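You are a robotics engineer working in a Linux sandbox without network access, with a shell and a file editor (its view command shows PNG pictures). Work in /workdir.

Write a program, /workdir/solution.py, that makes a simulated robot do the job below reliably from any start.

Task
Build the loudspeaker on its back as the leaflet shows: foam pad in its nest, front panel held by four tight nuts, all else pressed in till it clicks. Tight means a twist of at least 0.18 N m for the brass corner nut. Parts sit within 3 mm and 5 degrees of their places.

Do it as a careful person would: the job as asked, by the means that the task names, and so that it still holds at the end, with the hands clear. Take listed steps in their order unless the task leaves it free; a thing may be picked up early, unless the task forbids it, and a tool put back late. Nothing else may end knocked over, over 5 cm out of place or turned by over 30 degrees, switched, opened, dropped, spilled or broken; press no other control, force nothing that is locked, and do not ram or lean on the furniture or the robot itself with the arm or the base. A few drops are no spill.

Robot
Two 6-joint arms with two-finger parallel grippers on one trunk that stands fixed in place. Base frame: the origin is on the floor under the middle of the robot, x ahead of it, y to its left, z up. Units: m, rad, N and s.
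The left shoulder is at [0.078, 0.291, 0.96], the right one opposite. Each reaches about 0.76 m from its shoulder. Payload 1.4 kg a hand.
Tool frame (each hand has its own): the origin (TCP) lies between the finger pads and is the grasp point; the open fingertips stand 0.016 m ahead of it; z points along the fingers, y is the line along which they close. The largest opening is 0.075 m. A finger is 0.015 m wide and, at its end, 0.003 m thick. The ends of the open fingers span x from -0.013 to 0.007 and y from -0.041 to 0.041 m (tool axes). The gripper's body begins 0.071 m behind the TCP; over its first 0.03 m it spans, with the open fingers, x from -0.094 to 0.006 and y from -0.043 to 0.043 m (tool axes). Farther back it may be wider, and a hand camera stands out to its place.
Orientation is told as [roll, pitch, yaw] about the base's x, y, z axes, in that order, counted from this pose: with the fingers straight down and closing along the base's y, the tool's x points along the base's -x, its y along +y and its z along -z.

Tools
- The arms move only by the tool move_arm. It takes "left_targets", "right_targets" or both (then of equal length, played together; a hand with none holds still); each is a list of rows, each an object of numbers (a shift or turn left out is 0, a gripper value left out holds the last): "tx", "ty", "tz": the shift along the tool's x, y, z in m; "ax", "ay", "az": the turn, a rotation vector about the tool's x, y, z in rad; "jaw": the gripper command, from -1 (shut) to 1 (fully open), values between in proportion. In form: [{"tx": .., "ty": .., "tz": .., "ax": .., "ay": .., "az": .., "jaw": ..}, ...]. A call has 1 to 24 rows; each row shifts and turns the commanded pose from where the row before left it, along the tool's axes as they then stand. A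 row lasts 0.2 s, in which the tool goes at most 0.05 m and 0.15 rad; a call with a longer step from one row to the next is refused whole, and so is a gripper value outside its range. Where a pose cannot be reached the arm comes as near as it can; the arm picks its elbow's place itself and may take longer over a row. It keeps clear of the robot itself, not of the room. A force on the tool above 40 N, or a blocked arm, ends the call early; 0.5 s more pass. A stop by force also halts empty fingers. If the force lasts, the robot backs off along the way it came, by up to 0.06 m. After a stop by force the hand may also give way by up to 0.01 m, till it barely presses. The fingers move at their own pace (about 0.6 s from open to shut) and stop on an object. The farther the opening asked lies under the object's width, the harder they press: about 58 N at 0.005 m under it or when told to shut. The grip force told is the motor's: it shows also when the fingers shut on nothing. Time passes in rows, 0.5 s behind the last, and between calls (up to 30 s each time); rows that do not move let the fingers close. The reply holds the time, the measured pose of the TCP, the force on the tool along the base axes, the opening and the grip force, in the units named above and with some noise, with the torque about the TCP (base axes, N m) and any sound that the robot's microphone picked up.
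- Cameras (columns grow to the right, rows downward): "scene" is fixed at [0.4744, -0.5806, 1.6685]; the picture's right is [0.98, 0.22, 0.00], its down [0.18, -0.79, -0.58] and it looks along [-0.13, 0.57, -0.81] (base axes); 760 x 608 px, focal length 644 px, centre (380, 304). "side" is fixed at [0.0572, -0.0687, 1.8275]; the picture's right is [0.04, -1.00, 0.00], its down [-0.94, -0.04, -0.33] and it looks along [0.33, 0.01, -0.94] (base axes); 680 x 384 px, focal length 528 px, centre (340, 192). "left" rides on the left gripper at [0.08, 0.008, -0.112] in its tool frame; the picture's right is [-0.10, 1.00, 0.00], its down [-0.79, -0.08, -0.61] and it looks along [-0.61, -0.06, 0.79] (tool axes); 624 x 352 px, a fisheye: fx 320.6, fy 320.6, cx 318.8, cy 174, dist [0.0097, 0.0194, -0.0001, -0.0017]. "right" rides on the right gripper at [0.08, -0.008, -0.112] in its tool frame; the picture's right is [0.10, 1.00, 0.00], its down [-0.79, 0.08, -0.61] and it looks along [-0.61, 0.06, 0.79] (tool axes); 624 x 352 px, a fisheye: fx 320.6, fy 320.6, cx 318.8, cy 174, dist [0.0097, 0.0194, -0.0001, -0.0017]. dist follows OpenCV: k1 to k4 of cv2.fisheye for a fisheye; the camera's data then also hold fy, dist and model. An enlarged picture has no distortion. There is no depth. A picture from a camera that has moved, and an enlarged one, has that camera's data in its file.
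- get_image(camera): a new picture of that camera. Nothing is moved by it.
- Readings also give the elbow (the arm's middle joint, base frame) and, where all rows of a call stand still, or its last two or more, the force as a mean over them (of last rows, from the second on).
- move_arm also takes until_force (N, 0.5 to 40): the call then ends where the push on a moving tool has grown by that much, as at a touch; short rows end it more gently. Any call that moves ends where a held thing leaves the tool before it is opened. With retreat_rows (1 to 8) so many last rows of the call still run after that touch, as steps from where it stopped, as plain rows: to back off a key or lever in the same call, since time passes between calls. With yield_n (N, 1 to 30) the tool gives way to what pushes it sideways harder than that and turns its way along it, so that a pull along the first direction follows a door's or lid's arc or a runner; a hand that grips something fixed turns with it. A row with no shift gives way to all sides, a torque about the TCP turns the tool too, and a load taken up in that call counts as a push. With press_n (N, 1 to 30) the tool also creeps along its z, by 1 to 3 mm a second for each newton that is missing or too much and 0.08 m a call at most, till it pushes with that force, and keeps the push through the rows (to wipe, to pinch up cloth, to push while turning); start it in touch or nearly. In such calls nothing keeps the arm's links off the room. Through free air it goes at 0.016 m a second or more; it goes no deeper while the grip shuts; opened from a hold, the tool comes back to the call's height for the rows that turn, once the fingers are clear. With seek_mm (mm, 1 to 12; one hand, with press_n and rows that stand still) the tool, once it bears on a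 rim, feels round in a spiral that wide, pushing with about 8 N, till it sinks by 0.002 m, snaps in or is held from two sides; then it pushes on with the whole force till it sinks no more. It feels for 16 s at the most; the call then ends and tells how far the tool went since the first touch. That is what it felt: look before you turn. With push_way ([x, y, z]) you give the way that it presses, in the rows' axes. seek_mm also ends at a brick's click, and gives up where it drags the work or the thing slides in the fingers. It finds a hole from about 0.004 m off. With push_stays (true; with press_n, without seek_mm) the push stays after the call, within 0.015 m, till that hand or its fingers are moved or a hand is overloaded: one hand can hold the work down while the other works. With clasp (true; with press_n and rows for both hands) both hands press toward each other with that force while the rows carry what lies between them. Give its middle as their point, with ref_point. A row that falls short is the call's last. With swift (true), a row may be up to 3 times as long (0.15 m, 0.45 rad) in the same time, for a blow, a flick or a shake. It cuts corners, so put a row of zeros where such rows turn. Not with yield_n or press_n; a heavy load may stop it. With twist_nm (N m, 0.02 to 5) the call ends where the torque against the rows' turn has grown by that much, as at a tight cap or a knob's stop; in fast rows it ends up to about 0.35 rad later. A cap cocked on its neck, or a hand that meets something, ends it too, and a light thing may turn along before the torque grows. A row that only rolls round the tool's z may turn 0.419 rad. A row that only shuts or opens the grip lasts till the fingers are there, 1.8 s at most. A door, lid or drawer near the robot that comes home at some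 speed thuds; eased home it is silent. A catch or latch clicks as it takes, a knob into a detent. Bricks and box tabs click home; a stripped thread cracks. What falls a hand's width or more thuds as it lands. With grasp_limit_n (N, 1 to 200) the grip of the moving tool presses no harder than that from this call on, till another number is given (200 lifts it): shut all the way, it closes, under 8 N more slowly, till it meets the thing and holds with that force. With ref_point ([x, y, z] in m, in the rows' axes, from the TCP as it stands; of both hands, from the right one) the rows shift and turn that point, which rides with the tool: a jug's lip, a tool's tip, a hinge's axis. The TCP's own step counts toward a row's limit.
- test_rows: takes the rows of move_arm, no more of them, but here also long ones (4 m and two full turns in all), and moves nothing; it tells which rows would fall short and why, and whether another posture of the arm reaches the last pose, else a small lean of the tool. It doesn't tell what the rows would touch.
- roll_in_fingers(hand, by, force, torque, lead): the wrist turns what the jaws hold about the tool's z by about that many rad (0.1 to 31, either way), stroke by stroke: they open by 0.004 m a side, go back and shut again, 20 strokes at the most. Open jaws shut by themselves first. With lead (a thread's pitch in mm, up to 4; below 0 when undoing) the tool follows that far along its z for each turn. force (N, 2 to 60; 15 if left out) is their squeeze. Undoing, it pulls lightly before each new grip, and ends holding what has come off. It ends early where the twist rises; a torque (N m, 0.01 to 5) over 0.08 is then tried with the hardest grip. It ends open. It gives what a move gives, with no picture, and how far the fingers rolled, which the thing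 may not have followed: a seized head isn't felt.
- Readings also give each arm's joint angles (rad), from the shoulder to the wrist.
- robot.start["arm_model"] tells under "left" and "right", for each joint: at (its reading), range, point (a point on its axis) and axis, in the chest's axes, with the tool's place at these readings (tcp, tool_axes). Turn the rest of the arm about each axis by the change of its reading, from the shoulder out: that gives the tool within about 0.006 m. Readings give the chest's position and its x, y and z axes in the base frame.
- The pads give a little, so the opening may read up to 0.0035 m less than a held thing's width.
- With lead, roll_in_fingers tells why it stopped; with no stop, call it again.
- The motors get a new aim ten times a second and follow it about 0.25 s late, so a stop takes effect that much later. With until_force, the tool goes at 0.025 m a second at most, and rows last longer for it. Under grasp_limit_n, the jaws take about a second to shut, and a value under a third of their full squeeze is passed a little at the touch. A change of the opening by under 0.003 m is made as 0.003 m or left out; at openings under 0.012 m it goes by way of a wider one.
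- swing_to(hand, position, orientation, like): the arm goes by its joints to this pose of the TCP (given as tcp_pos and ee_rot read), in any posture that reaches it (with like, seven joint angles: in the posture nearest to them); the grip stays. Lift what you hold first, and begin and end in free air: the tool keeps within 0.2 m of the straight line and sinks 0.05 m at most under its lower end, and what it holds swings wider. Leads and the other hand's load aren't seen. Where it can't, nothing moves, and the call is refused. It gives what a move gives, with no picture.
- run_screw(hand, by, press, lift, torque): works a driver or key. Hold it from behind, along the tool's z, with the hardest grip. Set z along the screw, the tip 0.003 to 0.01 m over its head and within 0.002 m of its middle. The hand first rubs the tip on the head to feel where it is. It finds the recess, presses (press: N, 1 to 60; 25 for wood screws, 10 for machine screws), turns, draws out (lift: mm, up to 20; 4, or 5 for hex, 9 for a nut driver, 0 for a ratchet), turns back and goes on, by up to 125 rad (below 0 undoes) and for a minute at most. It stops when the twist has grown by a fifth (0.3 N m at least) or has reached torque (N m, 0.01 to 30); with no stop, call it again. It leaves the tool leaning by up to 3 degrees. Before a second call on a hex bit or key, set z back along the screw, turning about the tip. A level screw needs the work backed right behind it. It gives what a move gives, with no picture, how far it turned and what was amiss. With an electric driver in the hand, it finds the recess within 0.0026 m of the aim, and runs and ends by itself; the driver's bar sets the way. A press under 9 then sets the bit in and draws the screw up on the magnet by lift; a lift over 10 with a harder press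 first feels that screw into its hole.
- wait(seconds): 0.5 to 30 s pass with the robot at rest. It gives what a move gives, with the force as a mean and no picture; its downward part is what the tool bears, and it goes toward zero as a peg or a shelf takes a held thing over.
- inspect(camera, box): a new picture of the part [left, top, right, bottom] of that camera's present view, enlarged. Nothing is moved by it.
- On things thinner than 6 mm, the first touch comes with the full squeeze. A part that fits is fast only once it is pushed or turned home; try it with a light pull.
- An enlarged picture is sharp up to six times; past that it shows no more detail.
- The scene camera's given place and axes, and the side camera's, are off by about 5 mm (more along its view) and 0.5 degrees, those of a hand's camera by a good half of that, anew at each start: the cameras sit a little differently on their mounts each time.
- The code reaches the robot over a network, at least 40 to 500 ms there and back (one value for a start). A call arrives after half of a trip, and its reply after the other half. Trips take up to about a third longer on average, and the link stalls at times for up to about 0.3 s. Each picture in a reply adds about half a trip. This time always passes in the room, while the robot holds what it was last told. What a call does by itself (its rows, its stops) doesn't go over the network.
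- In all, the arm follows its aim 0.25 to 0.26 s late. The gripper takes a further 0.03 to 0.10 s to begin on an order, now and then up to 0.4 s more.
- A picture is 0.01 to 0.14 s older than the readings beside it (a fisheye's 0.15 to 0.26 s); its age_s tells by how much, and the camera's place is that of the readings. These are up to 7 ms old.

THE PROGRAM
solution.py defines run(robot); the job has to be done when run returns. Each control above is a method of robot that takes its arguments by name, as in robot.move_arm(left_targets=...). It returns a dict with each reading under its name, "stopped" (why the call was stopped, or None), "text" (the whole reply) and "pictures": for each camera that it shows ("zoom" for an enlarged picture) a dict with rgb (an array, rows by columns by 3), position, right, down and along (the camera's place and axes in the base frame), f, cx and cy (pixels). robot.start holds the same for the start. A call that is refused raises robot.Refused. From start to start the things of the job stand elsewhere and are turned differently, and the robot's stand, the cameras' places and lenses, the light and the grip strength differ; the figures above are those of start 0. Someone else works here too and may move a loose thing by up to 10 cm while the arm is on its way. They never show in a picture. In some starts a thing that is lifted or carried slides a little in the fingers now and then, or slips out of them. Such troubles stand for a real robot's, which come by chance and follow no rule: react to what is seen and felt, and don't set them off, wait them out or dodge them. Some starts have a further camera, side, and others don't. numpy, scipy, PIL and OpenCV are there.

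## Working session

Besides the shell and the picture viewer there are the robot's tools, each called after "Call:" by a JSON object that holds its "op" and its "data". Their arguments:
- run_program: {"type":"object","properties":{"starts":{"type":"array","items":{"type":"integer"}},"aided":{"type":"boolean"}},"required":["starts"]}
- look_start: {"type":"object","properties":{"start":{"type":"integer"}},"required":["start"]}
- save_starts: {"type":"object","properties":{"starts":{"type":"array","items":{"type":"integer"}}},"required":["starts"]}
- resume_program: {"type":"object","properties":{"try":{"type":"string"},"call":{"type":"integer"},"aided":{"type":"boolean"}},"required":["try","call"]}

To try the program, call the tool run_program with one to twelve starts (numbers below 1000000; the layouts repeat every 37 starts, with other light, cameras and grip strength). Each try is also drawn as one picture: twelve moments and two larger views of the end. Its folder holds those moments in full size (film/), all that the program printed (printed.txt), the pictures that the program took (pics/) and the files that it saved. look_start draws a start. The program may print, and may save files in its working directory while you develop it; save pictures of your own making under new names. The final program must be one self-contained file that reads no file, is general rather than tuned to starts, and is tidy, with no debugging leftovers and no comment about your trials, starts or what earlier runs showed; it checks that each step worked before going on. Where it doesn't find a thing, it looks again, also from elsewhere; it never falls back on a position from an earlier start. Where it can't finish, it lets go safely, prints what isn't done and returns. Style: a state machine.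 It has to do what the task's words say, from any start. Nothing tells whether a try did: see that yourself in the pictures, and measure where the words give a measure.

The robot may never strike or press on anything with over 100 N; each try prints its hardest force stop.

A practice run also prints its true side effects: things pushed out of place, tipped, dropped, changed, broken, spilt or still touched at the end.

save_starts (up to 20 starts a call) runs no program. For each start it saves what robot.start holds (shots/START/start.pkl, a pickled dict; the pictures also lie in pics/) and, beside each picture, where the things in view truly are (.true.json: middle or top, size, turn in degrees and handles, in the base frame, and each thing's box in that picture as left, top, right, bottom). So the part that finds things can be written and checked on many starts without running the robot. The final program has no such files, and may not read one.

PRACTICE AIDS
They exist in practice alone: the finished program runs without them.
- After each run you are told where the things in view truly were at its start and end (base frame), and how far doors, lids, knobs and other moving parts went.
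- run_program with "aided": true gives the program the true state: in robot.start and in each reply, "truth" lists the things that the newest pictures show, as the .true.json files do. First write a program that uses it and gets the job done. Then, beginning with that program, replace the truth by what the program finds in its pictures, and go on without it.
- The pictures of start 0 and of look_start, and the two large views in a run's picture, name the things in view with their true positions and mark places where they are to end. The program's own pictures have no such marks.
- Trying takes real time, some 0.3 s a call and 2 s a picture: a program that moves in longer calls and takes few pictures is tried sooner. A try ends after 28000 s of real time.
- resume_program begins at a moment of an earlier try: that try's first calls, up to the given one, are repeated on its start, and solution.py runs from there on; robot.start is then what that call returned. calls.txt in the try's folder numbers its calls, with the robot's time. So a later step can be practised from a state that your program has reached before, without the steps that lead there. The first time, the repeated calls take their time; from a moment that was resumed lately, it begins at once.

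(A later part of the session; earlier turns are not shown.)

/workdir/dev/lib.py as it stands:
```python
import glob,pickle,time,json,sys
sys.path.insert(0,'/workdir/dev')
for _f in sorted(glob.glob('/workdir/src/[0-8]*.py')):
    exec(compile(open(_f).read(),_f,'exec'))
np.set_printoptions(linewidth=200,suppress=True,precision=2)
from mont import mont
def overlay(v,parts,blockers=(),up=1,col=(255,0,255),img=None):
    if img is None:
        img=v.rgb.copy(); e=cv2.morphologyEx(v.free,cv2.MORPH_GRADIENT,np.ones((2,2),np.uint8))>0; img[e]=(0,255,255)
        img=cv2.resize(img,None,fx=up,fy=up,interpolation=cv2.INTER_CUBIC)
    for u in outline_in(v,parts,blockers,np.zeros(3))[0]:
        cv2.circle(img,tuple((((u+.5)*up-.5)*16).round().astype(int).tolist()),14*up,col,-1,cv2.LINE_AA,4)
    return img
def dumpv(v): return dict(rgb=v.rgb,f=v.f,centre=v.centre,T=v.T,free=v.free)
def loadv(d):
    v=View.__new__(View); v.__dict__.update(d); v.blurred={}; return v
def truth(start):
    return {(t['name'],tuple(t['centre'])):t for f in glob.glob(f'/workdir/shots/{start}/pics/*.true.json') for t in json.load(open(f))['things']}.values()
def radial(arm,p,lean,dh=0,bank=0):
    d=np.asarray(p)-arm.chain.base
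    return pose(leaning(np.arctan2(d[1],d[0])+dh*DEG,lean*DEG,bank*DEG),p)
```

```bash
cd /workdir; cat src/65_bench.py; ls runs | tail -12
```

```text
# ---------------------------------------------------------------- getting about and looking

PARKED = np.array([0.22, 0.52, 1.03])
# Where the left hand looks over the board from: mm from the board's middle, then heading, lean and bank in degrees.
OUTLOOKS = [(-60, 60, 200, -20, 5, 0), (0, 20, 150, 0, 25, 0), (-20, -40, 160, 10, 20, 10), (-130, 90, 140, 0, 10, 0),
            (10, 120, 150, -50, 30, 10), (-70, 170, 170, -60, 0, 0), (-70, 200, 160, -120, -12, 0),
            (-20, 270, 150, -75, 15, -15), (-110, 290, 190, 10, -10, 0), (-60, 400, 170, 20, -10, 0)]
SEARCH_ORDER = ("panel", "woofer", "ring", "foam", "crossover", "tweeter", "tube", "capacitor", "nut")
SEEN = 0.3


class Bench:
    """Both arms, and what they know of the table."""

    def __init__(self, robot):
        self.link, self.kinds = Link(robot), make_kinds()
        self.arms = [Arm(self.link, side) for side in ("left", "right")]
        self.fixed = {name: self.fixed_view(picture) for name, picture in robot.start["pictures"].items()
                      if name not in ("left", "right")}
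        self.scene, self.arm, self.goal, self.mirages = None, self.arms[0], np.eye(4), []

    def go(self, arm, T, opening=None):
        """Takes a hand, with what it holds, to a pose by a free way."""
        self.arm, self.goal, goal = arm, T, arm.joints(T)
        points = hand_points(max(arm.opening, opening or 0))
        if arm.held:
            points = np.vstack([points, moved(arm.H, arm.held.kind.skin)])
        up, across, down = route(arm, self.scene.relief(arm.held), goal, points) if self.scene else ([], [goal], [])
        if up:
            arm.follow(up, rest=0)
        if arm.adrift:
            arm.anchor()
        arm.follow(across, rest=0 if down else 2, opening=opening)
        if down:
            arm.follow(down)

    def park(self, *arms):
        for arm in arms:
            place = PARKED * [1, arm.sign, 1]
            T = pose(leaning(np.arctan2(*(place - arm.chain.base)[1::-1]), 5 * DEG), place)
            if np.abs(arm.joints(T) - arm.q).max() > 0.15:
                self.go(arm, T)

    def travel(self, arm, T, opening=None):
        self.park(*(other for other in self.arms if other is not arm))
        self.go(arm, T, opening)

    def fixed_view(self, picture):
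        view = View(picture)
        view.cover([hull for arm in self.arms for hull in arm.hulls()] + [hull for hull, _ in trunk_shape().hulls()])
        return view

    def find_board(self):
        """Finds the board with the fixed cameras or, failing that, with those of the hands."""
        self.scene = None
        self.park(*self.arms)
        views = [self.fixed_view(self.link("get_image", camera=name)["pictures"][name]) for name in self.fixed]
        score, board = find_board(views + list(self.fixed.values()), self.kinds, 0.007)
        for arm in self.arms:
            if score < 0.6:
                self.travel(arm, pose(leaning(-0.3 * arm.sign, 0), (0.38, 0.1 * arm.sign, 1.04)))
                score, board = max((score, board), find_board([arm.look("wide")], self.kinds, 0.05), key=lambda x: x[0])
        if score < 0.4:
            raise Trouble("the work board is not to be seen")
        self.scene = Scene(self.kinds, board)

    def outlooks(self, arm):
        """Takes a hand over its half of the board, and yields a picture from each place."""
        relief = self.scene.relief()
        changes = grid((0, -30, 30, -60, 60), (0, 10, -10, 20), (0, 30))
        for x, y, z, heading, lean, bank in OUTLOOKS:
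            places = (np.array([x, y * arm.sign, z]) + changes * [1, 0, 1]) * MM
            poses = self.scene.board @ pose(leaning(heading * arm.sign * DEG, (lean + changes[:, 1]) * DEG,
                                                    bank * arm.sign * DEG), places)
            cost = awkwardness(arm, relief, poses, MAX_OPENING, 0.02) + np.abs(changes) @ (0.03, 0.1, 0.03)
            if np.isfinite(cost.min()):
                try:
                    self.travel(arm, poses[cost.argmin()], MAX_OPENING)
                except OutOfReach:
                    arm.barred.append(self.goal)
                else:
                    yield arm.look("wide")

    def calibrate(self):
        """Learns where each hand truly is by the board and the cabinet, and returns the pictures taken for it."""
        views, landmarks = [], self.scene.parts()
        for arm in self.arms:
            arm.calibration, arm.grip_frame, arm.finger_doubt = Calibration(arm.chain), np.eye(4), 6.0
            taken = [(view, arm.learn_from(view, landmarks)) for view in self.outlooks(arm)]
            if sum(good for _, good in taken) < 4:
                raise Trouble(f"the {arm.side} camera does not make out the cabinet")
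            arm.find_fingers([view for view, _ in taken[:5]])
            views += [view for view, _ in taken]
        self.scene.trunk = trunk_shape(), shift(np.mean([arm.calibration.ends()[0][:3, 3] for arm in self.arms], 0))
        return views

    def tiles(self):
        """Enlarged pictures of the table from those fixed cameras that show the cabinet."""
        self.park(*self.arms)
        views, board = [], self.scene.board
        for name, whole in self.fixed.items():
            tiles = []
            for y in (-0.28, 0, 0.28):
                pixels = whole.project(moved(board, [0, y, 0]) + 0.21 * around(16))
                box = np.clip([pixels.min(0), pixels.max(0)], 0, whole.free.shape[::-1]).round().astype(int)
                if np.diff(box, axis=0).min() > 40:
                    tiles.append(self.fixed_view(self.link("inspect", camera=name, box=box.ravel().tolist())["pictures"]["zoom"]))
            found = fit(tiles, self.scene.parts(), board[:3, 3], spreads(np.eye(3) * 0.01, np.eye(3) * 0.01))
            for tile in tiles if found.score > 0.5 else ():
                tile.T, tile.blurred = inv(found.move) @ tile.T, {}
                views.append(tile)
        return views

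    def views_round(self, point):
        """Pictures of the surroundings of a point from above, one from each side."""
        views = []
        for side in (Y, -Y):
            arm, T = viewpoint(self.scene, self.arms, point, 2.0, unit(Z + 0.4 * side))
            self.travel(arm, T, MAX_OPENING)
            views.append(arm.look("wide", at=point))
        return views

    def take_stock(self, views, wanted):
        """Adds to the scene those of the wanted parts that it lacks and the views show."""
        for name in SEARCH_ORDER:
            kind, missing = self.kinds[name], wanted.count(name) - len(self.scene.loose(name))
            if missing > 0:
                found = [T for T, _ in search(views, self.scene, kind, missing, self.scene.things)
                         if not any(other is kind and np.linalg.norm(moved(T, kind.middle) - place) < 0.01
                                    for other, place in self.mirages)]
                for T in found[:missing]:
                    self.scene.add(kind, T)

    def face(self, thing, facing=None):
        """Brings a camera close to a part, and returns that arm."""
        arm, T = viewpoint(self.scene, self.arms, thing.middle, np.clip(thing.kind.size / 0.045, 1, 1.5), facing)
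        self.travel(arm, T, MAX_OPENING)
        return arm

    def examine(self, thing, facing=None):
        """Finds the pose of a loose part from close by; tells whether the part is there."""
        scene, kind = self.scene, thing.kind
        view, others = self.face(thing, facing).look(kind.zoom, at=thing.middle), scene.parts(thing)
        found = refine([view], kind, thing.T, others, 0.003)
        if found.score < 0.6 or thing is not scene.panel:
            spot = scene.under(thing.middle, kind)
            heights = scene.relief(thing).height(spot + grid(*[np.linspace(-1, 1, 9) * (kind.size + 0.004)] * 2))
            tilts = (False,) if np.abs(heights - spot[2]).max() < 0.002 else (False, True)
            anew = locate([view], scene, kind, spot, 0.014, others, tilts=tilts)
            found = anew if anew.score > found.score - 0.03 else found
        return self.note(thing, found, view)

    def note(self, thing, found, view):
        if found.score > SEEN:
            thing.update(found.T)
            if thing.kind.name == "capacitor":
                thing.up += silver_end(view, thing, self.scene.parts(thing))
            if thing.up < 0:
                thing.flip()
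        return found.score > SEEN

    def sight_resting(self, arm, thing, lift=0.0005, tilt=0.008, perhaps=None):
        """Corrects the pose of a part from where the hand is, also trying another pose; tells whether the part is there."""
        view, guesses = arm.look(thing.kind.zoom, at=thing.middle), [thing] + [Thing(thing.kind, perhaps)] * (perhaps is not None)
        found = [track(view, guess, self.scene.parts(thing), guess.middle, np.diag([0.001, 0.001, lift]),
                       np.diag([tilt, tilt, min(0.0012 / thing.kind.reach, 0.05)])) for guess in guesses]
        return self.note(thing, max(found, key=lambda sighting: sighting.score), view)

    def sight_held(self, arm):
        """Corrects the pose of the part in the fingers, where it may have slid."""
        thing, T = arm.held, arm.T
        thing.T = T @ arm.H
        if thing.kind.soft:
            return
        shifts = np.array([0.0003 * unit(np.cross(Z, T[:3, 1])), 0.0005 * T[:3, 1], 0.001 * Z])
        found = track(arm.look(thing.kind.zoom, at=thing.middle), thing, self.scene.parts(thing), T[:3, 3], shifts,
                      (T[:3, :3] * [0.01, 0.03, 0.01]).T)
        if found.score > 0.2:
            thing.update(found.T)
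            arm.H = inv(T) @ thing.T

    def sight_stud(self, arm, seat):
        """The seat of a nut, moved to where its stud stands in the panel's wider hole."""
        view = arm.look("normal", at=moved(self.scene.cabinet.T, seat[:3, 3]))
        T = self.sight_cabinet(arm, moved(self.scene.cabinet.T, seat[:3, 3]), view)
        found = fit([view], [(stud_shape(), T @ seat)], moved(T, seat[:3, 3]), spreads(np.eye(3)[:2] * 0.0007), [arm.held.part])
        return inv(T) @ found.move @ T @ seat if found.score > 0.35 else seat

    def sight_landing(self, arm, place):
        """How far from a place in the cabinet the held part has come down.

        One picture tells the height roughly and, if the part has come down at the place's height, the rest exactly.
        """
        thing, point = arm.held, moved(self.scene.cabinet.T, place)
        thing.T, view = arm.T @ arm.H, arm.look("normal", at=point)
        point, sight = moved(self.sight_cabinet(arm, point, view), place), thing.middle - view.eye
        height = thing.T[2, 3] - point[2]
        T = shift(-sight * height / sight[2]) @ thing.T
        found = refine([view], thing.kind, T, self.scene.parts(thing), 0.001, 1e-5, 0.02)
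        return np.r_[((found.T if found.score > 0.2 else T)[:3, 3] - point)[:2], height]

    def sight_cabinet(self, arm, point, view=None):
        """Finds the cabinet anew round a point of it, and returns its pose as this arm sees it."""
        scene, view = self.scene, view or arm.look("wide" if arm.held is self.scene.panel else "normal", at=point)
        parts, others = [thing.part for thing in scene.assembly], scene.parts(*scene.assembly)
        found = fit([view], parts, point, spreads(np.diag([0.002, 0.002, 0.001]), np.diag([0.004, 0.004, 0.01])), others)
        if found.score < 0.55:
            wider = fit_hard([view], parts, point, spreads(np.diag([0.01, 0.01, 0.002]), np.diag([0.005, 0.005, 0.05])),
                             others, 0.55, 9)
            found = wider if wider.score > found.score + 0.05 else found
        if found.score < 0.35:
            raise Trouble("the cabinet is not where it was")
        T = found.move @ scene.cabinet.T
        scene.move_assembly(T)
        return T
032_start3
032_start5
033_start5
034_start5
035_start5
036_start5
037_start0
037_start10
037_start11
037_start13
037_start14
037_start2
```

```bash
cd /workdir; cat dev/harness.py; cat dev/lg; cat solution.py
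```

```text
"""dev wrapper: logs, overlays, checkpoints."""
import lib, traceback, os, io, resource
from lib import *
G=type('G',(),{})(); G.calls=0; G.time=0; G.truth=[]; G.n=0; G.b=None; G.f=None; G.notes=[]; G.cab=None; G.depth=0
def log(*a):
    if G.f is None: G.f=open('log.txt','a')
    print(*a,file=G.f,flush=True)
def mm(v): return '['+' '.join('%.1f'%(x*1000) for x in v)+']'
def hl(T):
    h=np.degrees(np.arctan2(-T[0,1],T[1,1])); f=spin(-h*DEG)[:3,:3]@T[:3,2]; return '%.0f/%.0f/%.0f'%(h,np.degrees(np.arctan2(f[0],-f[2])),np.degrees(np.arcsin(T[2,1])))
def wrapm(cls,name):
    def deco(fn):
        old=getattr(cls,name); setattr(cls,name,lambda *a,**k: fn(old,*a,**k))
    return deco
def save(view,parts,tag,blockers=()):
    G.n+=1; cv2.imwrite('my%03d_%s.jpg'%(G.n,tag),overlay(view,parts,blockers)[...,::-1],[cv2.IMWRITE_JPEG_QUALITY,80])
    pickle.dump(dict(png=cv2.imencode('.jpg',view.rgb,[cv2.IMWRITE_JPEG_QUALITY,97])[1],free=cv2.imencode('.png',view.free)[1],f=view.f,centre=view.centre,T=view.T,things=[(t.kind.name,t.T,t.seated) for t in G.b.scene.things],board=G.b.scene.board,index=G.b.scene.things.index(G.b.thing) if G.b.thing in G.b.scene.things else -1,truth=G.truth),open('v%03d.pkl'%G.n,'wb'))
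    return '#%d'%G.n
LONG={'foam':'pad','crossover':'crossover board'}
def true_of(thing):
    """truth of the thing, relative to the estimate (both relative to the cabinet)"""
    S=G.b.scene; c=[t for t in G.truth if t['name'].endswith(LONG.get(thing.kind.name,thing.kind.name))]
    if not c or G.cab is None: return ''
    off=S.board[:3,3]-np.r_[G.cab0[:2],.7705]
    t=min(c,key=lambda t:np.linalg.norm(t['centre']+off-thing.middle))
    return 'err %s y%.0f t%s'%(mm(t['centre']+off-thing.middle),t['yaw'],t['tilt'])+(' at %s'%mm(np.array(t['centre'])-np.r_[G.cab['centre'][:2],.7705]) if G.state in('CHECK','SCREW','TIGHTEN','PRESS') else '')
@wrapm(Link,'__call__')
def _(old,self,control,**k):
    r=old(self,control,**k); G.calls+=1; G.time=r.get('time',G.time)
    if r.get('pictures') and 'truth' in r:
        G.truth=r['truth']; G.cab=([t for t in G.truth if 'cabinet' in t['name']] or [G.cab])[0]
    extra=[l for l in r['text'].split('\n') if not l.startswith(('left','right','chest','time'))] if control in('move_arm','swing_to','wait') else []
    if extra: log('      !',G.calls,' | '.join(extra)[:260])
    return r
@wrapm(Arm,'look')
def _(old,self,*a,**k):
    G.view=old(self,*a,**k); return G.view
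@wrapm(Arm,'learn_from')
def _(old,self,view,marks):
    T=view.T; ok=old(self,view,marks); log('   cal',self.side,ok,mm(gap(T,view.T))); return ok
@wrapm(Arm,'find_fingers')
def _(old,self,views):
    ok=old(self,views); log('   fingers',self.side,ok,mm(gap(np.eye(4),self.grip_frame))); return ok
@wrapm(Arm,'trim')
def _(old,self,point,goal,*a,**k):
    c=G.calls; e=moved(self.T,point)-goal; old(self,point,goal,*a,**k); log('   trim',hl(self.T),mm(e),'->',mm(moved(self.T,point)-goal),G.calls-c,'calls')
def rel(arm,point): return mm(moved(arm.T,point)-G.seat[:3,3])
@wrapm(Arm,'lower')
def _(old,self,point,depth): old(self,point,depth); log('   lower',rel(self,point))
@wrapm(Arm,'rub')
def _(old,self,point,move,angle,force,drag):
    p=moved(self.T,point); old(self,point,move,angle,force,drag); log('   rub',mm(p+move-G.seat[:3,3]),'d%.1f'%drag,'->',rel(self,point),'Fz',self.force[2])
@wrapm(Arm,'push')
def _(old,self,point,force): old(self,point,force); log('   push',force,rel(self,point),self.force)
@wrapm(Arm,'set_opening')
def _(old,self,o,**k): old(self,o,**k); log('   jaw %.0f -> %.1f'%(o*1000,self.opening*1000))
@wrapm(Arm,'play')
def _(old,self,*a,**k):
    try: old(self,*a,**k)
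    finally:
        if 'twist_nm' in k or 'then' in k or k.get('pace')==.6: log('   %s'%('turn %.2f'%k['twist_nm'] if 'twist_nm' in k else 'back' if 'then' in k else 'tighten'),hl(self.T),rel(self,np.array([0,0,.011])),'w %.1f'%(self.opening*1000),'F',self.force,'Mz %+.3f'%self.torque[2],'lag',mm(self.aim-self.q))
def wrapf(name):
    def deco(fn):
        old=getattr(lib,name); setattr(lib,name,lambda *a,**k: fn(old,*a,**k))
    return deco
@wrapf('fit')
def _(old,*a,**k): G.fit=old(*a,**k); return G.fit
@wrapf('find_board')
def _(old,*a): r=old(*a); log('   board %.2f'%r[0],None if r[1] is None else (r[1][:3,3]*1000,np.degrees(yaw_of(r[1])))); return r
@wrapf('search')
def _(old,views,scene,kind,*a):
    r=old(views,scene,kind,*a); log('   search',kind.name,len(views),*['%.2f%s'%(s,mm(moved(inv(scene.board)@T,kind.middle))) for T,s in r[:6]]); return r
@wrapf('likeness')
def _(old,*a): G.colour=old(*a); return G.colour
@wrapf('silver_end')
def _(old,*a): r=old(*a); log('   silver %.2f'%r); return r
@wrapf('track')
def _(old,view,thing,blockers,*a):
    r=old(view,thing,blockers,*a); G.track=r; return r
@wrapf('refine')
def _(old,*a,**k): G.refine=old(*a,**k); return G.refine
@wrapm(Bench,'note')
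def _(old,self,thing,found,view):
    T=thing.T@shift(thing.kind.middle); ok=old(self,thing,found,view); d=gap(T,thing.T@shift(thing.kind.middle))
    log('   see',thing.kind.name,self.arm.side[0],hl(self.arm.T),'%.2f'%found.score,'moved',mm(d[:3]),'%.1fdeg'%np.degrees(np.linalg.norm(d[3:])),'tilt %.0f'%np.degrees(tilt_of(thing.T)),true_of(thing),save(view,[(thing.kind.shape,found.T)],thing.kind.name,self.scene.parts(thing))); return ok
@wrapm(Bench,'sight_held')
def _(old,self,arm):
    H=arm.H@shift(arm.held.kind.middle); old(self,arm)
    if not arm.held.kind.soft: log('   held %.2f'%G.track.score,mm(gap(H,arm.H@shift(arm.held.kind.middle))),'w %.1f'%(arm.opening*1000),true_of(arm.held),save(G.view,[arm.held.part],'held'))
@wrapm(Bench,'sight_cabinet')
def _(old,self,arm,point,view=None):
    T0=self.scene.cabinet.T; parts=[t.part for t in self.scene.assembly]
    try: T=old(self,arm,point,view)
    except Trouble: log('   cabinet FAILED %.2f'%G.fit.score,save(G.view,parts,'cabfail')); raise
    m=T@inv(T0); log('   cabinet %.2f/%d'%(G.fit.score,G.fit.count),mm(moved(m,point)-point),mm(rotvec(m[:3,:3])),'total',mm(gap(self.scene.board,T)[[0,1,5]]),save(G.view,[(s,m@P) for s,P in parts],'cab',self.scene.parts(*self.scene.assembly))); return T
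@wrapm(Bench,'sight_stud')
def _(old,self,arm,seat):
    r=old(self,arm,seat); log('   stud %.2f/%d'%(G.fit.score,G.fit.count),mm((r-seat)[:3,3])); return r
@wrapm(Bench,'sight_landing')
def _(old,self,arm,place):
    off=old(self,arm,place); log('   landed %.2f'%G.refine.score,'off [%.2f %.2f %.1f]'%tuple(off*1000),'tilt %.1f'%np.degrees(tilt_of(G.refine.T)),'Fz',arm.force[2],save(G.view,[(arm.held.kind.shape,G.refine.T)],'landed')); return off
@wrapm(Arm,'touch_down')
def _(old,self,q,point):
    old(self,q,point); log('   peck',hl(self.T),rel(self,point),'lag',mm(self.aim-self.q))
@wrapm(Builder,'sight_seat')
def _(old,self,arm): G.seat=old(self,arm); return G.seat
@wrapm(Builder,'sight_nut')
def _(old,self):
    new=self.step.stroke is None
    try: seat,h=old(self)
    except Lost: log('   nut FAILED %.2f'%G.refine.score,save(G.view,[self.thing.part],'nutfail')); raise
    k=self.step.stroke
    if new: log('   stroke',k.arm.side,np.degrees(k[1:]).round())
    log('   nut %.2f height %.1f'%(G.refine.score,h*1000),true_of(self.thing),save(G.view,[(self.thing.kind.shape,G.refine.T)],'nut')); return seat,h
@wrapm(Builder,'work_in')
def _(old,self,seat,height):
    old(self,seat,height); log('   in',rel(self.move.arm,self.move.arm.H[:3,3]))
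@wrapm(Builder,'plan')
def _(old,self):
    s=old(self); m=self.move
    if s is State.PICK: log('   plan',self.thing.kind.name,m.arm.side,'%.1f'%m.cost,'final' if self.final else 'relay to '+mm((inv(self.scene.board)@m.place.T)[:3,3]),hl(m.pick.T),hl(m.place.T),'G',mm(m.G[:3,3]),'open',mm([m.pick.opening,m.place.opening]))
    else: log('   plan failed',self.trouble); G.notes.append(self.step.name+':noway')
    return s
class Out(pickle.Pickler):
    def persistent_id(s,o):
        if o is G.b.bench.link: return 'link'
        if o is G.b.bench.fixed: return 'fixed'
        if o is G.b.bench.kinds: return 'kinds'
        if isinstance(o,Kind): return o.name
def checkpoint(state):
    if not os.path.exists('fixed.pkl'): pickle.dump(G.b.bench.fixed,open('fixed.pkl','wb'))
    t,G.b.trouble=G.b.trouble,G.b.trouble if isinstance(G.b.trouble,Trouble) else None
    open('index.txt','a').write('%.3f %s/ck%04d.pkl\n'%(G.time,os.getcwd(),G.calls))
    Out(open('ck%04d.pkl'%G.calls,'wb')).dump(dict(b=G.b,state=state.name,calls=G.calls,time=G.time,clicks=G.b.bench.link.clicks,cab0=G.cab0,cab=G.cab,n=G.n)); G.b.trouble=t
def restore(path,robot):
    link=Link(robot) if robot else None; kinds=make_kinds(); u=pickle.Unpickler(open(path,'rb'))
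    known=dict(kinds,link=link,kinds=kinds,fixed=pickle.load(open(os.path.dirname(path)+'/fixed.pkl','rb'))); u.persistent_load=known.get
    d=u.load(); G.b=d['b']; G.calls=d['calls']; G.time=d['time']; G.cab0=d['cab0']; G.cab=d['cab']; G.n=d['n']; G.seat=G.b.seat if G.b.steps and G.b.scene else np.eye(4); G.colour=[0]
    if link: link.clicks=d['clicks']; link.arms=G.b.bench.arms
    return State[d['state']]
@wrapm(Builder,'enter')
def _(old,self,state):
    if G.stop(self,state): G.stop=lambda *a:False; state=State.FINISH
    G.state=state.name
    if state not in(State.CHOOSE,): log('%s %s c%d t%.0f'%(state.name,self.step.name if self.steps else '',G.calls,G.time))
    checkpoint(state)
    if state is State.SEARCH: G.notes.append(self.step.name+':search')
    try: return old(self,state)
    except Exception as e:
        log('   TROUBLE',repr(e) if isinstance(e,Trouble) else ' / '.join('%s:%d'%(f.name,f.lineno) for f in traceback.extract_tb(e.__traceback__) if 'harness' not in f.filename)+' '+repr(e)); G.notes.append('%s:%s:%s'%(self.step.name if self.steps else '',state.name,type(e).__name__))
        if not isinstance(e,Trouble) or len(G.notes)>G.limit: G.stop=lambda *a:True
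        raise
lib.print=log
def main(robot,skip=(),stop=lambda b,s:False,resume=None,limit=6):
    G.stop=stop; G.limit=limit
    if robot.start['time']>0:
        path=min(((abs(float(l.split()[0])-robot.start['time']),-i,l.split()[1]) for f in glob.glob('/workdir/runs/%s*/index.txt'%resume) for i,l in enumerate(open(f))))[2]
        state=restore(path,robot); log('RESUMED',path)
    else:
        G.b=Builder(robot); state=State.SURVEY; G.cab=([t for t in robot.start.get('truth',[]) if 'cabinet' in t['name']] or [None])[0]; G.cab0=G.cab and G.cab['centre']; G.colour=[0]
    G.skip=skip
    if skip:
        @wrapm(Builder,'choose')
        def _(old,self):
            while self.steps and self.step.name in skip: self.steps.pop(0)
            return old(self)
    G.b.run(state)
    print('left:',[s.name for s in G.b.steps],'t %.0f cpu %.0f mem %.0f'%(G.time,time.process_time(),resource.getrusage(0).ru_maxrss/1024),*G.notes[:12])
#!/bin/bash
# lg RUN_START FROM_PATTERN NLINES [exclude regex]
awk -v p="$2" '$0~p{f=1} f' /workdir/runs/$1/log.txt | grep -Ev "${4:-^xxx}" | sed -e 's/; the commanded pose is now the measured one//' -e 's/ lag \[.*//' -e 's/^  *//' -e 's/the torque grew by the amount asked/TQ/' -e 's/-0\.0/0/g' -e 's/\/-0/\/0/g'| head -$3 | cut -c1-150
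import sys,os; sys.path.insert(0,'/workdir/dev')
import harness
from harness import *
def run(robot):
    inner=('crossover','capacitor','foam'); top=('tube','tweeter','woofer')
    harness.main(robot,skip=inner+top+('ring',),limit=5,stop=lambda b,s:G.time>1300)
```

```bash
cd /workdir; cat src/60_plan.py
```

```text
# ---------------------------------------------------------------- planning

SPARE_OPENINGS = (0.022, 0.011)
REGRASP_COST, PICK_LIFT = 4.0, 0.035
Stand = namedtuple("Stand", "T opening")
Move = namedtuple("Move", "cost arm G width pick place")
Stroke = namedtuple("Stroke", "arm lean bank first middle last")


def awkwardness(arm, relief, poses, opening, lift, floor=0.0015):
    """What it costs to have the hand at each pose: infinite where it cannot be, or cannot come straight down."""
    cost = np.full(len(poses), np.inf)
    allowed = poses[:, 2, 2] < -0.45
    for T in arm.barred:
        allowed &= ((np.linalg.norm((poses - T)[:, :3, 3], axis=1) > 0.05)
                    | (np.linalg.norm((poses - T)[:, :3, :3], axis=(1, 2)) > 0.5))
    index = np.flatnonzero(allowed)
    if len(index):
        room = np.minimum(*(arm.calibration.rough_joints(shift(0, 0, up) @ poses[index])[1] for up in (0, lift)))
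        index, room = index[room > 0.04], room[room > 0.04]
    if len(index):
        clear, above = relief.clearance(poses[index], hand_points(opening))
        lean = np.arccos(np.minimum(-poses[index, 2, 2], 1))
        cost[index] = np.where((clear > 0.0018) & (above > floor),
                               (0.005 / np.maximum(clear, 1e-4)) ** 2 + 0.1 / room + (lean / 0.6) ** 2, np.inf)
    return cost


def stands(arm, relief, kind, grasps, T, lift):
    """For each grasp of a part at T: the least cost, with the hand's pose and opening at that cost."""
    poses = T @ kind.spins()[None] @ grasps.G[:, None]
    cost, opening = np.full(poses.shape[:2], np.inf), np.zeros(poses.shape[:2])
    skew = np.abs(poses[..., 2, 1])
    for width in np.unique(grasps.width):
        for extra, spare in enumerate(SPARE_OPENINGS):
            rows = (grasps.width == width)[:, None] & (skew < 0.4) & (cost > 1.5)
            wide = min(width + spare, MAX_OPENING)
            now = awkwardness(arm, relief, poses[rows], wide, lift) + 0.6 * extra + (skew[rows] / 0.3) ** 2
            opening[rows] = np.where(now < cost[rows], wide, opening[rows])
            cost[rows] = np.minimum(now, cost[rows])
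    best = np.arange(len(cost)), cost.argmin(1)
    return cost[best], poses[best], opening[best]


def route(arm, relief, goal, points):
    """Three legs of joint aims that lead to the goal: up, across and down, as low as is safe."""
    ends = arm.q, goal
    heights = [arm.calibration.true(q, STILL)[2, 3] for q in ends]
    for level in np.arange(min(heights), 1.14, 0.015):
        rises = [max(level - z, 0) for z in heights]
        tops = [arm.lifted(q, rise) for q, rise in zip(ends, rises)]
        line = np.linspace(*tops, 3 + int(np.abs(tops[1] - tops[0]).max() / 0.04))
        poses = np.array([arm.calibration.true(q, STILL) for q in line]) @ arm.grip_frame
        clear, above = relief.clearance(poses, points)
        far = np.linalg.norm(poses[-1, :3, 3] - poses[0, :3, 3]) + 0.1 * np.abs(tops[1] - tops[0]).max()
        if clear.min() > np.clip(0.25 * far, 0.004, 0.018) and above.min() > np.clip(0.5 * far, 0.004, 0.045):
            up, down = ([arm.lifted(q, rise * part) for part in (0, 0.25, 0.5, 0.75, 1)] if rise else []
                        for q, rise in zip(ends, rises))
            return up[1:], [tops[1]], down[-2::-1]
    raise Trouble("no free way for the hand")


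def viewpoint(scene, arms, point, far=1.0, facing=None):
    """An arm and a pose from which its camera shows a point well; with `facing`, from about that side."""
    R = leaning(*(grid(range(0, 360, 15), range(-10, 46, 9))[:, :2].T * DEG))
    poses = np.vstack([pose(R, point - R @ np.array(place) * far * MM)
                       for place in ((0, 0, 55), (15, 0, 80), (30, 0, 115), (30, 0, 160))])
    relief, blockers, options = scene.relief(), [scene.cabinet.part, scene.panel.part, scene.trunk], []
    for arm in arms:
        eyes = poses[:, :3, :3] @ arm.eye + poses[:, :3, 3]
        towards = unit(eyes - point)
        cost = (awkwardness(arm, relief, poses, MAX_OPENING, 0, 0.025) + 25 * np.linalg.norm(eyes - point, axis=1)
                + np.linalg.norm(arm.chain.base - point) + (-4 * towards[:, 2] if facing is None else -9 * towards @ facing))
        index = np.flatnonzero(np.isfinite(cost))
        index = index[relief.clearance(poses[index], hand_points(MAX_OPENING))[0] > 0.012]
        for i in index[np.argsort(cost[index])][:150]:
            hidden = 1 - clear_of(eyes[i], point + 0.018 * around(6), [], blockers).mean()
            options.append((cost[i] + 12 * hidden, arm, poses[i]))
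    if not options:
        raise Trouble("no place to look from")
    return min(options, key=lambda option: option[0])[1:]


def free_spots(scene, relief, arms, kind):
    """Level places with room to set a part down, a few handy ones for each arm and for both."""
    spots = moved(scene.board, grid(range(-130, 131, 10), range(-440, 451, 10)) * MM)
    spots[:, 2] = scene.ground(spots, scene.cabinet.kind)
    rings = np.vstack([r * around(12) for r in np.arange(0, 0.075, 0.008)])
    points = spots[:, None] + rings
    level = (np.abs(relief.height(points, 1) - spots[:, 2:]) < 0.002) & (points[..., 0] > scene.board[0, 3] - 0.155)
    free = np.where(level, 0.08, np.linalg.norm(rings, axis=1)).min(1)
    roomy = free > np.abs(kind.corners[:, :2]).max(0).min() + 0.008
    spots, free = spots[roomy], free[roomy]
    reach = np.array([np.linalg.norm((spots - arm.chain.base)[:, :2], axis=1) for arm in arms])
    chosen = []
    for worth in [free - 0.4 * np.abs(r - 0.33) for r in reach for _ in range(2)] + [0.5 * free - reach.max(0)] * 3:
        for other in chosen:
            worth = np.where(np.linalg.norm(spots - other, axis=1) < 0.04, -np.inf, worth)
        if len(worth) and np.isfinite(worth.max()):
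            chosen.append(spots[worth.argmax()])
    return chosen + [moved(scene.panel.T, np.array([40, 0, FACE - RIM]) * MM)] * (kind.name in ("crossover", "foam"))


def restings(scene, relief, kind, spots):
    """The poses in which a part has room to stand or lie on the spots."""
    yaws = spin(np.arange(8) * 45 * DEG)
    poses = list(yaws[:8 // kind.turns] if kind.turns else yaws[:1])
    if kind.lying:
        T = pose(turn(Y * kind.lying)) @ shift(-kind.middle)
        poses += list(yaws @ shift(-Z * moved(T, kind.corners)[:, 2].min()) @ T)
    placed = [(shift(spot) @ T, moved(T, kind.skin) + spot, spot[2]) for spot in spots for T in poses]
    return [T for T, skin, z in placed if relief.height(skin, 3).max() < z + 0.002 < scene.ground(skin, kind).min() + 0.004]


def plan_move(scene, arms, thing, seat):
    """The first move of the cheapest way to bring a part to its seat, and whether that move ends there.

    The part is set down in between if need be. Without a seat it is only put out of the way.
    """
    kind, relief, crowded = thing.kind, scene.relief(thing), scene.relief()

    def table(T, up=PICK_LIFT, relief=relief):
        return [stands(arm, relief, kind, kind.grasps, T, up) for arm in arms]

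    def best(a, b):
        options = []
        for arm, here, there in zip(arms, a, b):
            cost = here[0] + there[0] + kind.grasps.cost
            g = cost.argmin()
            options.append(Move(cost[g], arm, kind.grasps.G[g], kind.grasps.width[g],
                                Stand(here[1][g], here[2][g]), Stand(there[1][g], there[2][g])))
        return min(options, key=lambda move: move.cost)

    start, total, first, final = table(thing.T, relief=crowded), np.inf, None, True
    if seat is not None:
        goal = table(shift(0, 0, kind.short) @ seat, kind.entry - kind.short + kind.hover)
        first = best(start, goal)
        total = first.cost
    if total > 3 * REGRASP_COST:
        places = restings(scene, relief, kind, free_spots(scene, crowded if seat is None else relief, arms, kind))
        stops = [table(T) for T in places if T[2, 2] > 0.9]
        onward = [REGRASP_COST + (0 if seat is None else best(stop, goal).cost) for stop in stops]
        for attempt in range(3):
            for stop, rest in zip(stops, onward):
                move = best(start, stop)
                if move.cost + rest < total:
                    total, first, final = move.cost + rest, move, False
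            if total < (5 + 2 * attempt) * REGRASP_COST or attempt == 2:
                break
            between = stops + [table(T) for T in places if attempt and T[2, 2] < 0.9]
            onward = [min((best(stop, later).cost + rest + REGRASP_COST for later, rest in zip(stops, onward)), default=np.inf)
                      for stop in between]
            stops = between
    if not np.isfinite(total):
        raise NoWay(f"no way to take the {kind.name} to its place")
    return first, final


def pinched(thing, G, hand):
    """The pose that a part takes when the pads shut on it at the grasp G: square between them, and in their middle."""
    T, across = thing.T, hand[:3, 1]
    if thing.kind.turns:
        own = min((T @ thing.kind.spins() @ G), key=lambda grasp: np.linalg.norm(gap(grasp, hand)[3:]))
    else:
        own = T @ spin(np.arctan2(*(T[:3, :3].T @ across)[1::-1]) - np.pi / 2) @ G
    angle = wrap(heading_of(hand, 0) - heading_of(own, 0))
    return shift(own[:3, 3] + across * (across @ (hand - own)[:3, 3])) @ spin(angle) @ shift(-own[:3, 3]) @ T


def plan_press(scene, arms, thing):
    """An arm and the pose in which its fingertips stand on a part to press it home."""
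    kind = thing.kind
    heading, lean = grid(range(0, 360, 10), range(0, 51, 5))[:, :2].T * DEG
    R, points = leaning(heading, lean), moved(thing.T, kind.press.point) + kind.press.ahead * leaning(heading, np.pi / 2)[..., 2]
    poses, relief = pose(R, points - R @ FINGERTIP), scene.relief(thing)
    costs = [awkwardness(arm, relief, poses, kind.press.opening, 0.02) for arm in arms]
    arm, cost = min(zip(arms, costs), key=lambda option: option[1].min())
    if not np.isfinite(cost.min()):
        raise Trouble(f"no way to press the {kind.name}")
    return arm, poses[cost.argmin()]


NUT_OPENING = 0.05


def on_nut(stroke, base, heading):
    """The hand's pose at a nut whose underside has its middle at `base`."""
    R = leaning(heading, stroke.lean, stroke.bank)
    pad = np.array([np.interp(stroke.lean, (0, 0.7), (0, 1.5)), 0, 11]) * MM
    tips = FINGERTIP - pad + np.outer((1, -1), Y) * 0.014
    return pose(R, base + Z * (0.003 - (R[..., 2, :] @ tips.T).min()) - R @ pad)


def nut_arc(stroke, base, first, last, hop=0.0):
    """Poses of the hand round a nut, one for each row, rising by `hop` in between."""
    parts = np.linspace(0, 1, 2 + int(abs(last - first) / np.interp(stroke.lean, (0, 0.6), (14 * DEG, 10 * DEG))))
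    return shift(np.outer(hop * np.sin(np.pi * parts), Z)) @ on_nut(stroke, base, first + (last - first) * parts)


def plan_stroke(scene, arms, nut, seat):
    """The arm, the slant of the hand and the range of headings that turn a nut farthest at one go."""
    relief, options = scene.relief(nut), []
    for arm in arms:
        towards = seat[:3, 3] - arm.chain.base
        headings = np.arctan2(towards[1], towards[0]) + np.arange(150, -151, -5) * DEG
        for lean, bank, _ in grid(range(0, 46, 5), (0, -10, 10)):
            stroke = Stroke(arm, lean * DEG, bank * DEG, 0, 0, 0)
            poses = on_nut(stroke, seat[:3, 3], headings)
            fine = np.isfinite(awkwardness(arm, relief, poses, NUT_OPENING, 0.015, 0))
            fine &= arm.calibration.rough_joints(poses)[1] > 0.1
            bounds = np.flatnonzero(np.diff(np.r_[0, fine, 0])).reshape(-1, 2)
            for first, end in bounds:
                span = min(headings[first] - headings[end - 1], 210 * DEG)
                middle = (headings[first] + headings[end - 1]) / 2
                options.append((span * (1 - lean / 130 - abs(bank) / 30),
                                stroke._replace(first=middle + span / 2, middle=middle, last=middle - span / 2)))
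    worth, stroke = max(options, key=lambda option: option[0], default=(0, None))
    if worth < 10 * DEG:
        raise Trouble("no way to turn the nut")
    return stroke
```

```bash
cd /workdir; grep -n "^[A-Z]" runs/037_start0/log.txt | awk '{printf "%s %s %s | ", $1,$3,$4}'; echo; grep -E "^(SCREW|TIGHTEN)|cabinet|stroke" runs/037_start0/log.txt | sed -e 's/.*total/   total/' -e 's/#.*//' | awk '{printf "%s ", $0} /total/{print ""}' | sed 's/  */ /g' | head -90 | cut -c1-130
```

```text
1:SURVEY c0 t0 | 32:LOOK c52 t68 | 34:PLAN c54 t100 | 36:PICK c54 t100 | 41:INSERT c64 t116 | 56:CHECK c89 t148 | 58:LOOK c92 t155 | 60:PLAN c97 t167 | 62:PICK c97 t167 | 67:INSERT c106 t181 | 78:SCREW c119 t198 | 90:SCREW c134 t256 | 101:SCREW c145 t300 | 114:TIGHTEN c159 t353 | 123:LOOK c177 t378 | 125:PLAN c183 t390 | 127:PICK c183 t390 | 132:INSERT c195 t412 | 143:SCREW c208 t427 | 159:SCREW c225 t493 | 174:SCREW c240 t554 | 189:TIGHTEN c256 t609 | 196:LOOK c271 t629 | 198:PLAN c277 t641 | 200:PICK c277 t641 | 205:INSERT c286 t656 | 216:SCREW c300 t676 | 228:SCREW c314 t729 | 239:SCREW c325 t775 | 250:TIGHTEN c337 t813 | 257:LOOK c351 t832 | 259:PLAN c357 t845 | 261:PICK c357 t845 | 266:INSERT c366 t858 | 277:SCREW c379 t873 | 293:SCREW c396 t937 | 308:SCREW c411 t1002 | 323:SCREW c426 t1071 | 337:RECOVER c443 t1138 | 345:SCREW c448 t1144 | 354:RECOVER c454 t1152 | 362:SCREW c459 t1159 | 377:TIGHTEN c470 t1181 | 383:RECOVER c474 t1188 | 391:SCREW c479 t1200 | 397:RECOVER c483 t1206 | 405:SCREW c488 t1218 | 411:RECOVER c492 t1224 | 419:SCREW c497 t1236 | 425:FINISH c501 t1243 | 428:Not nut, tube, | 
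 total [-0.4 0.8 -3.8] 
 total [-0.6 0.7 -2.9] 
 total [1.0 1.9 -2.2] 
 total [1.0 1.8 -2.8] 
 total [-0.2 0.7 -3.0] 
 total [1.0 -0.0 -6.4] 
SCREW nut c119 t198 total [-0.3 0.9 -1.8] 
 stroke left [ 0. 0. 62. -43. -148.] SCREW nut c134 t256 total [0.5 3.3 -0.1] 
SCREW nut c145 t300 total [0.1 5.1 -13.3] 
TIGHTEN nut c159 t353 total [-2.0 5.8 -43.8] 
 total [-1.6 5.7 -55.9] 
 total [-2.2 6.0 -56.8] 
 total [-3.2 6.5 -55.8] 
 total [-2.7 7.0 -56.7] 
SCREW nut c208 t427 total [-3.3 5.7 -51.9] 
 stroke left [ 40. 0. 39. -23. -86.] SCREW nut c225 t493 total [-4.0 4.3 -57.0] 
SCREW nut c240 t554 total [-3.7 3.1 -65.5] 
TIGHTEN nut c256 t609 total [-0.8 4.7 -74.6] 
 total [-3.3 3.6 -75.1] 
 total [-3.3 3.6 -75.3] 
 total [-3.8 3.1 -75.6] 
 total [-3.0 4.4 -74.4] 
SCREW nut c300 t676 total [-1.3 5.5 -71.3] 
 stroke left [ 0. 0. 76. -29. -134.] SCREW nut c314 t729 total [-0.7 4.7 -68.1] 
SCREW nut c325 t775 total [-1.4 5.8 -71.0] 
TIGHTEN nut c337 t813 total [-2.5 5.6 -71.3] 
 total [-2.4 5.1 -76.6] 
 total [-2.5 5.3 -76.1] 
 total [-3.1 4.7 -75.4] 
 total [-3.9 4.6 -77.7] 
SCREW nut c379 t873 total [-3.1 5.2 -79.1] 
 stroke right [ 45. 0. 84. 29. -26.] SCREW nut c396 t937 total [-2.3 2.4 -82.6] 
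SCREW nut c411 t1002 total [11.4 4.7 61.0] 
SCREW nut c426 t1071 total [24.0 33.6 202.3] 
SCREW nut c448 t1144 total [76.5 47.0 110.4] 
SCREW nut c459 t1159 total [76.6 48.5 109.1] 
TIGHTEN nut c470 t1181 cabinet FAILED 0.25 TROUBLE Trouble('the cabinet is not where it was') nut: the cabinet is not where it was
```

```bash
cd /workdir; sed -n 266,345p runs/037_start0/log.txt | sed -e 's/; the commanded pose is now the measured one//' -e 's/^  *//' -e 's/the torque grew by the amount asked/TQ/' -e 's/-0\.0/0/g' | cut -c1-170
```

```text
INSERT nut c366 t858
held 0.68 [0.1 -0.2 0.2 0.7 -0.4 -0.5] w 20.5 err [2.8 3.3 1.3] y-132 t2 #66
cabinet 0.70/294 [-0.2 -1.1 -0.9] [1.5 0.5 -5.3] total [-2.4 5.1 -76.6] #67
cabinet 0.69/293 [0.0 0.1 -1.0] [1.0 0.9 0.6] total [-2.5 5.3 -76.1] #68
stud 0.50/20 [0.3 -0.1 0.0]
held 0.75 [0.3 0.3 0.4 -1.1 0.2 0.8] w 20.5 err [3.2 3.5 2.4] y-133 t0 #69
cabinet 0.64/314 [-0.5 -0.5 -2.1] [0.3 0.1 0.7] total [-3.1 4.7 -75.4] #70
peck 25/34/1 [-2.0 -0.9 6.2] lag [-2.1 29.7 -6.6 8.2 12.4 1.7]
cabinet 0.67/292 [-0.7 -0.1 -2.2] [-2.6 1.7 -2.2] total [-3.9 4.6 -77.7] #71
landed 0.47 off [-10.93 -6.00 -5.1] tilt 2.1 Fz 1.5 #72
jaw 44 -> 44.5
SCREW nut c379 t873
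cabinet 0.71/279 [0.8 0.5 -1.5] [-0.4 2.1 -1.4] total [-3.1 5.2 -79.1] #73
stroke right [ 45.   0.  84.  29. -26.]
nut 0.64 height 6.3 err [2.4 2.3 0.7] y-133 t0 at [93.0 -64.0 105.5] #74
back 84/45/-1 [2.2 2.3 21.3] w 21.8 F [-2.3 -0.2  0.4] Mz 020 lag [-4.9 14.8 0.1 6.8 -19.8 -11.1]
turn 0.15 -25/45/-1 [-0.2 -1.2 17.6] w 20.8 F [-2.1 -1.4  0.6] Mz +0.050 lag [-0.6 58.1 -65.3 70.3 33.5 47.4]
back 84/45/-1 [2.2 1.3 22.2] w 22.1 F [-3.7 -0.9 -0.3] Mz 060 lag [-3.1 26.2 -19.5 19.0 -19.4 -11.1]
turn 0.15 -25/45/-1 [1.3 -0.8 17.4] w 20.8 F [-2.3 -1.2  0.1] Mz +0.070 lag [0.6 37.0 -23.0 44.9 33.4 47.0]
back 84/45/-0 [2.0 1.8 20.7] w 22.1 F [ 0.5  0.9 -0.3] Mz 030 lag [-3.2 6.3 17.2 -6.0 -16.5 -10.8]
turn 0.15 -25/45/-1 [2.6 -1.6 17.9] w 20.8 F [-3.8 -2.   1.4] Mz +0.060 lag [2.3 33.5 -14.4 41.1 30.8 46.4]
back 84/45/-1 [2.1 1.2 20.9] w 22.1 F [ 0.   0.8 -0.2] Mz 050 lag [-3.0 17.8 -3.4 5.8 -19.0 -8.9]
turn 0.15 -26/45/0 [2.5 -3.1 17.3] w 20.8 F [-2.8 -1.9  1. ] Mz +0.040 lag [5.5 54.7 -56.8 67.5 33.1 31.5]
back 84/45/-1 [2.4 1.4 20.8] w 22.1 F [0.8 0.9 0.4] Mz 060 lag [-2.6 26.0 -21.9 22.3 -17.2 -10.0]
turn 0.15 -25/45/-0 [1.6 -2.7 17.8] w 20.8 F [-2.5 -1.5  0.2] Mz +0.060 lag [3.8 53.0 -49.7 60.1 33.4 38.7]
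back 84/45/-0 [2.0 1.8 19.4] w 22.1 F [-2.3  0.4 -0.6] Mz 010 lag [-2.2 6.0 15.4 -4.6 -12.2 -7.7]
turn 0.15 -25/45/-1 [1.8 -2.6 18.1] w 20.8 F [-1.9 -2.5  1.6] Mz +0.050 lag [4.1 57.3 -56.4 67.7 35.9 52.9]
SCREW nut c396 t937
cabinet 0.61/209 [0.3 -3.0 -2.2] [-2.4 -2.7 -3.5] total [-2.3 2.4 -82.6] #75
nut 0.73 height 4.6 err [1.9 5.6 1.4] y42 t0 at [93.0 -64.0 104.5] #76
back 83/45/1 [0.6 -8.8 19.0] w 14.1 F [-4.9 -2.1  1. ] Mz 010 lag [9.5 15.6 1.5 -24.8 -8.0 -1.4]
turn 0.15 -24/44/-4 [-10.2 -2.1 16.3] w 13.8 F [-6.4 -2.4  2.5] Mz +0.030 lag [-4.9 39.6 -16.1 -9.1 31.7 55.0]
back 83/45/-2 [9.8 -6.2 21.3] w 14.4 F [-2.8  0.  -0.4] Mz 040 lag [6.5 26.7 -20.9 32.6 -23.3 -2.0]
turn 0.15 -26/45/-3 [-2.2 -12.7 10.6] w 14.1 F [-3.1 -4.4  0.8] Mz +0.010 lag [9.2 43.2 -50.8 31.7 18.2 50.7]
back 83/45/-1 [8.2 -6.3 18.8] w 14.4 F [-2.8 -1.  -0.9] Mz 030 lag [8.2 12.0 1.7 9.2 -13.3 0.8]
turn 0.15 -25/44/-2 [-1.6 -7.2 12.9] w 14.1 F [-4.  -3.4  0.9] Mz +0.010 lag [8.8 27.3 -31.4 10.4 32.4 57.0]
back 83/45/-0 [1.7 -4.1 15.2] w 14.4 F [1.6 0.6 0. ] Mz 040 lag [0.1 21.4 -25.0 11.8 -16.3 -8.4]
turn 0.15 -25/45/0 [5.6 -2.7 15.2] w 14.4 F [-3.2 -2.1 -0.6] Mz +0.050 lag [9.5 42.1 -62.6 73.7 30.6 56.1]
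back 84/45/-0 [0.6 1.5 16.9] w 14.4 F [-5. -1. -1.] Mz 020 lag [-4.0 24.2 -24.5 18.4 -17.7 -10.2]
turn 0.15 -25/45/1 [6.2 -2.5 15.3] w 14.4 F [-3.1 -3.8 -1. ] Mz +0.040 lag [10.7 46.1 -69.4 81.1 33.0 51.3]
back 83/45/-1 [3.4 -2.4 19.3] w 14.4 F [-3.1 -1.2 -1.1] Mz 040 lag [-1.2 21.0 -8.5 5.6 -15.1 -7.1]
turn 0.15 -25/45/1 [8.1 -0.4 17.0] w 14.4 F [-2.3 -2.5 -0.2] Mz +0.020 lag [9.5 21.9 -15.0 48.7 31.5 47.7]
SCREW nut c411 t1002
cabinet 0.63/173 [22.3 15.9 -1.0] [1.6 0.8 143.6] total [11.4 4.7 61.0] #77
nut 0.66 height 4.5 err [2.6 4.5 1.5] y-52 t0 at [101.0 -50.0 104.5] #78
back 84/45/-0 [-4.6 -0.3 12.2] w 14.4 F [-0.4  1.1 -0.6] Mz 020 lag [-2.5 167.0 -334.5 182.1 -15.3 -11.7]
turn 0.15 -27/45/-5 [-13.9 -26.4 -12.3] w 14.4 F [3.  1.4 1.9] Mz +0.050 lag [9.5 308.2 -667.8 346.3 3.7 34.7]
back 84/45/-1 [-4.0 -0.2 15.9] w 14.1 F [-3.6 -0.6 -0.7] Mz 010 lag [-2.7 152.3 -289.4 154.4 -16.5 -8.1]
turn 0.15 -26/43/-5 [-20.0 -27.2 -25.0] w 14.1 F [3.3 2.9 0.2] Mz +0.010 lag [9.4 311.2 -711.3 359.1 22.4 31.0]
back 83/44/1 [-6.9 -6.4 -3.8] w 14.4 F [-2.7 -1.1 -1.5] Mz 020 lag [-0.9 155.1 -362.4 186.6 -15.9 -8.4]
turn 0.15 -26/42/-5 [-21.2 -25.4 -24.1] w 14.4 F [ 3.   2.2 -0.8] Mz +0.080 lag [9.9 301.5 -709.9 338.4 27.9 34.0]
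back 84/45/0 [-5.1 0.6 4.0] w 14.7 F [-1.7 -0.5 -0.8] Mz 050 lag [-4.4 146.3 -319.5 178.2 -15.1 -12.7]
turn 0.15 -26/43/-3 [-13.6 -17.6 -16.4] w 14.7 F [1.4 1.6 0.2] Mz +0.010 lag [7.9 247.7 -576.0 288.7 30.1 28.1]
back 84/45/0 [-6.4 -0.5 7.5] w 16.6 F [1.4 0.4 0.7] Mz +0.000 lag [-3.9 150.3 -310.8 161.9 -17.0 -14.3]
turn 0.15 -26/43/-4 [-17.2 -21.9 -19.3] w 16.6 F [3.3 3.7 0.7] Mz +0.070 lag [9.0 287.4 -664.4 324.7 25.2 22.7]
back 83/45/-0 [-1.9 -4.1 15.0] w 14.1 F [ 1.5  0.2 -0.2] Mz 030 lag [-1.1 143.1 -269.9 142.0 -15.3 -7.6]
turn 0.15 -26/43/-4 [-18.9 -23.5 -18.4] w 14.1 F [ 2.6  1.7 -1.4] Mz +0.070 lag [10.4 326.4 -737.2 366.8 30.3 37.6]
SCREW nut c426 t1071
cabinet 0.09/282 [19.3 43.5 -2.8] [0.2 4.5 141.4] total [24.0 33.6 202.3] #79
nut 0.75 height 5.5 err [2.7 5.0 0.5] y-45 t0 at [109.0 -29.0 104.5] #80
back 85/50/-5 [-73.9 -22.2 9.8] w 16.0 F [4.8 0.8 4.6] Mz 030 lag [-4.1 1051.2 -2119.5 1188.0 18.5 -7.3]
turn 0.15 -29/49/3 [-133.4 -137.8 -26.2] w 16.3 F [3.1 0.2 6.8] Mz 060 lag [19.7 1607.5 -3257.6 1766.4 -16.6 3.9]
back 85/50/-4 [-77.2 -29.1 9.8] w 14.4 F [0.7 0.6 5.8] Mz 010 lag [1.1 1062.6 -2132.8 1169.1 27.9 0.4]
turn 0.15 -27/44/-7 [-175.1 -160.5 -58.2] w 14.4 F [-1.3  0.3 -2. ] Mz +0.100 lag [6.0 1585.6 -3314.1 1657.2 0.2 25.3]
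back 85/50/-2 [-80.9 -26.1 10.7] w 13.8 F [1.9 0.7 6.7] Mz 020 lag [-0.7 1049.7 -2102.8 1134.0 47.1 -12.9]
turn 0.15 -26/42/-7 [-174.6 -157.3 -60.0] w 14.1 F [ 0.6  0.5 -1.2] Mz +0.060 lag [12.9 1574.9 -3288.4 1633.6 29.0 34.3]
back 84/47/1 [-94.3 -40.3 -7.8] w 16.6 F [0.2 0.8 0.1] Mz +0.020 lag [3.6 1055.1 -2149.5 1100.2 15.6 -13.1]
turn 0.15 -26/42/-7 [-173.6 -155.4 -63.0] w 13.8 F [ 0.6  0.3 -0.6] Mz +0.040 lag [9.2 1559.6 -3277.2 1631.1 25.6 34.2]
! 443 stops so far: 1, the hardest at 58 N | stopped in row 10 (right hand): the force on the tool passed its limit at 58 N (the readings are from after the stop)
back -27/42/-10 [-157.0 -147.4 -64.7] w 49.9 F [-1.1 -1.  -0.8] Mz 030 lag [-1.5 -0.9 -6.0 2.5 0.5 -0.2]
TROUBLE Stopped('stopped in row 10 (right hand): the force on the tool passed its limit at 58 N (the readings are from after the stop)')
RECOVER nut c443 t1138
nut: stopped in row 10 (right hand): the force on the tool passed its limit at 58 N (the readings are from after the stop)
! 444 stops so far: 1, the hardest at 58 N
! 445 stops so far: 1, the hardest at 58 N
! 446 stops so far: 1, the hardest at 58 N
jaw 62 -> 61.8
! 447 stops so far: 1, the hardest at 58 N
! 448 stops so far: 1, the hardest at 58 N
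SCREW nut c448 t1144
```

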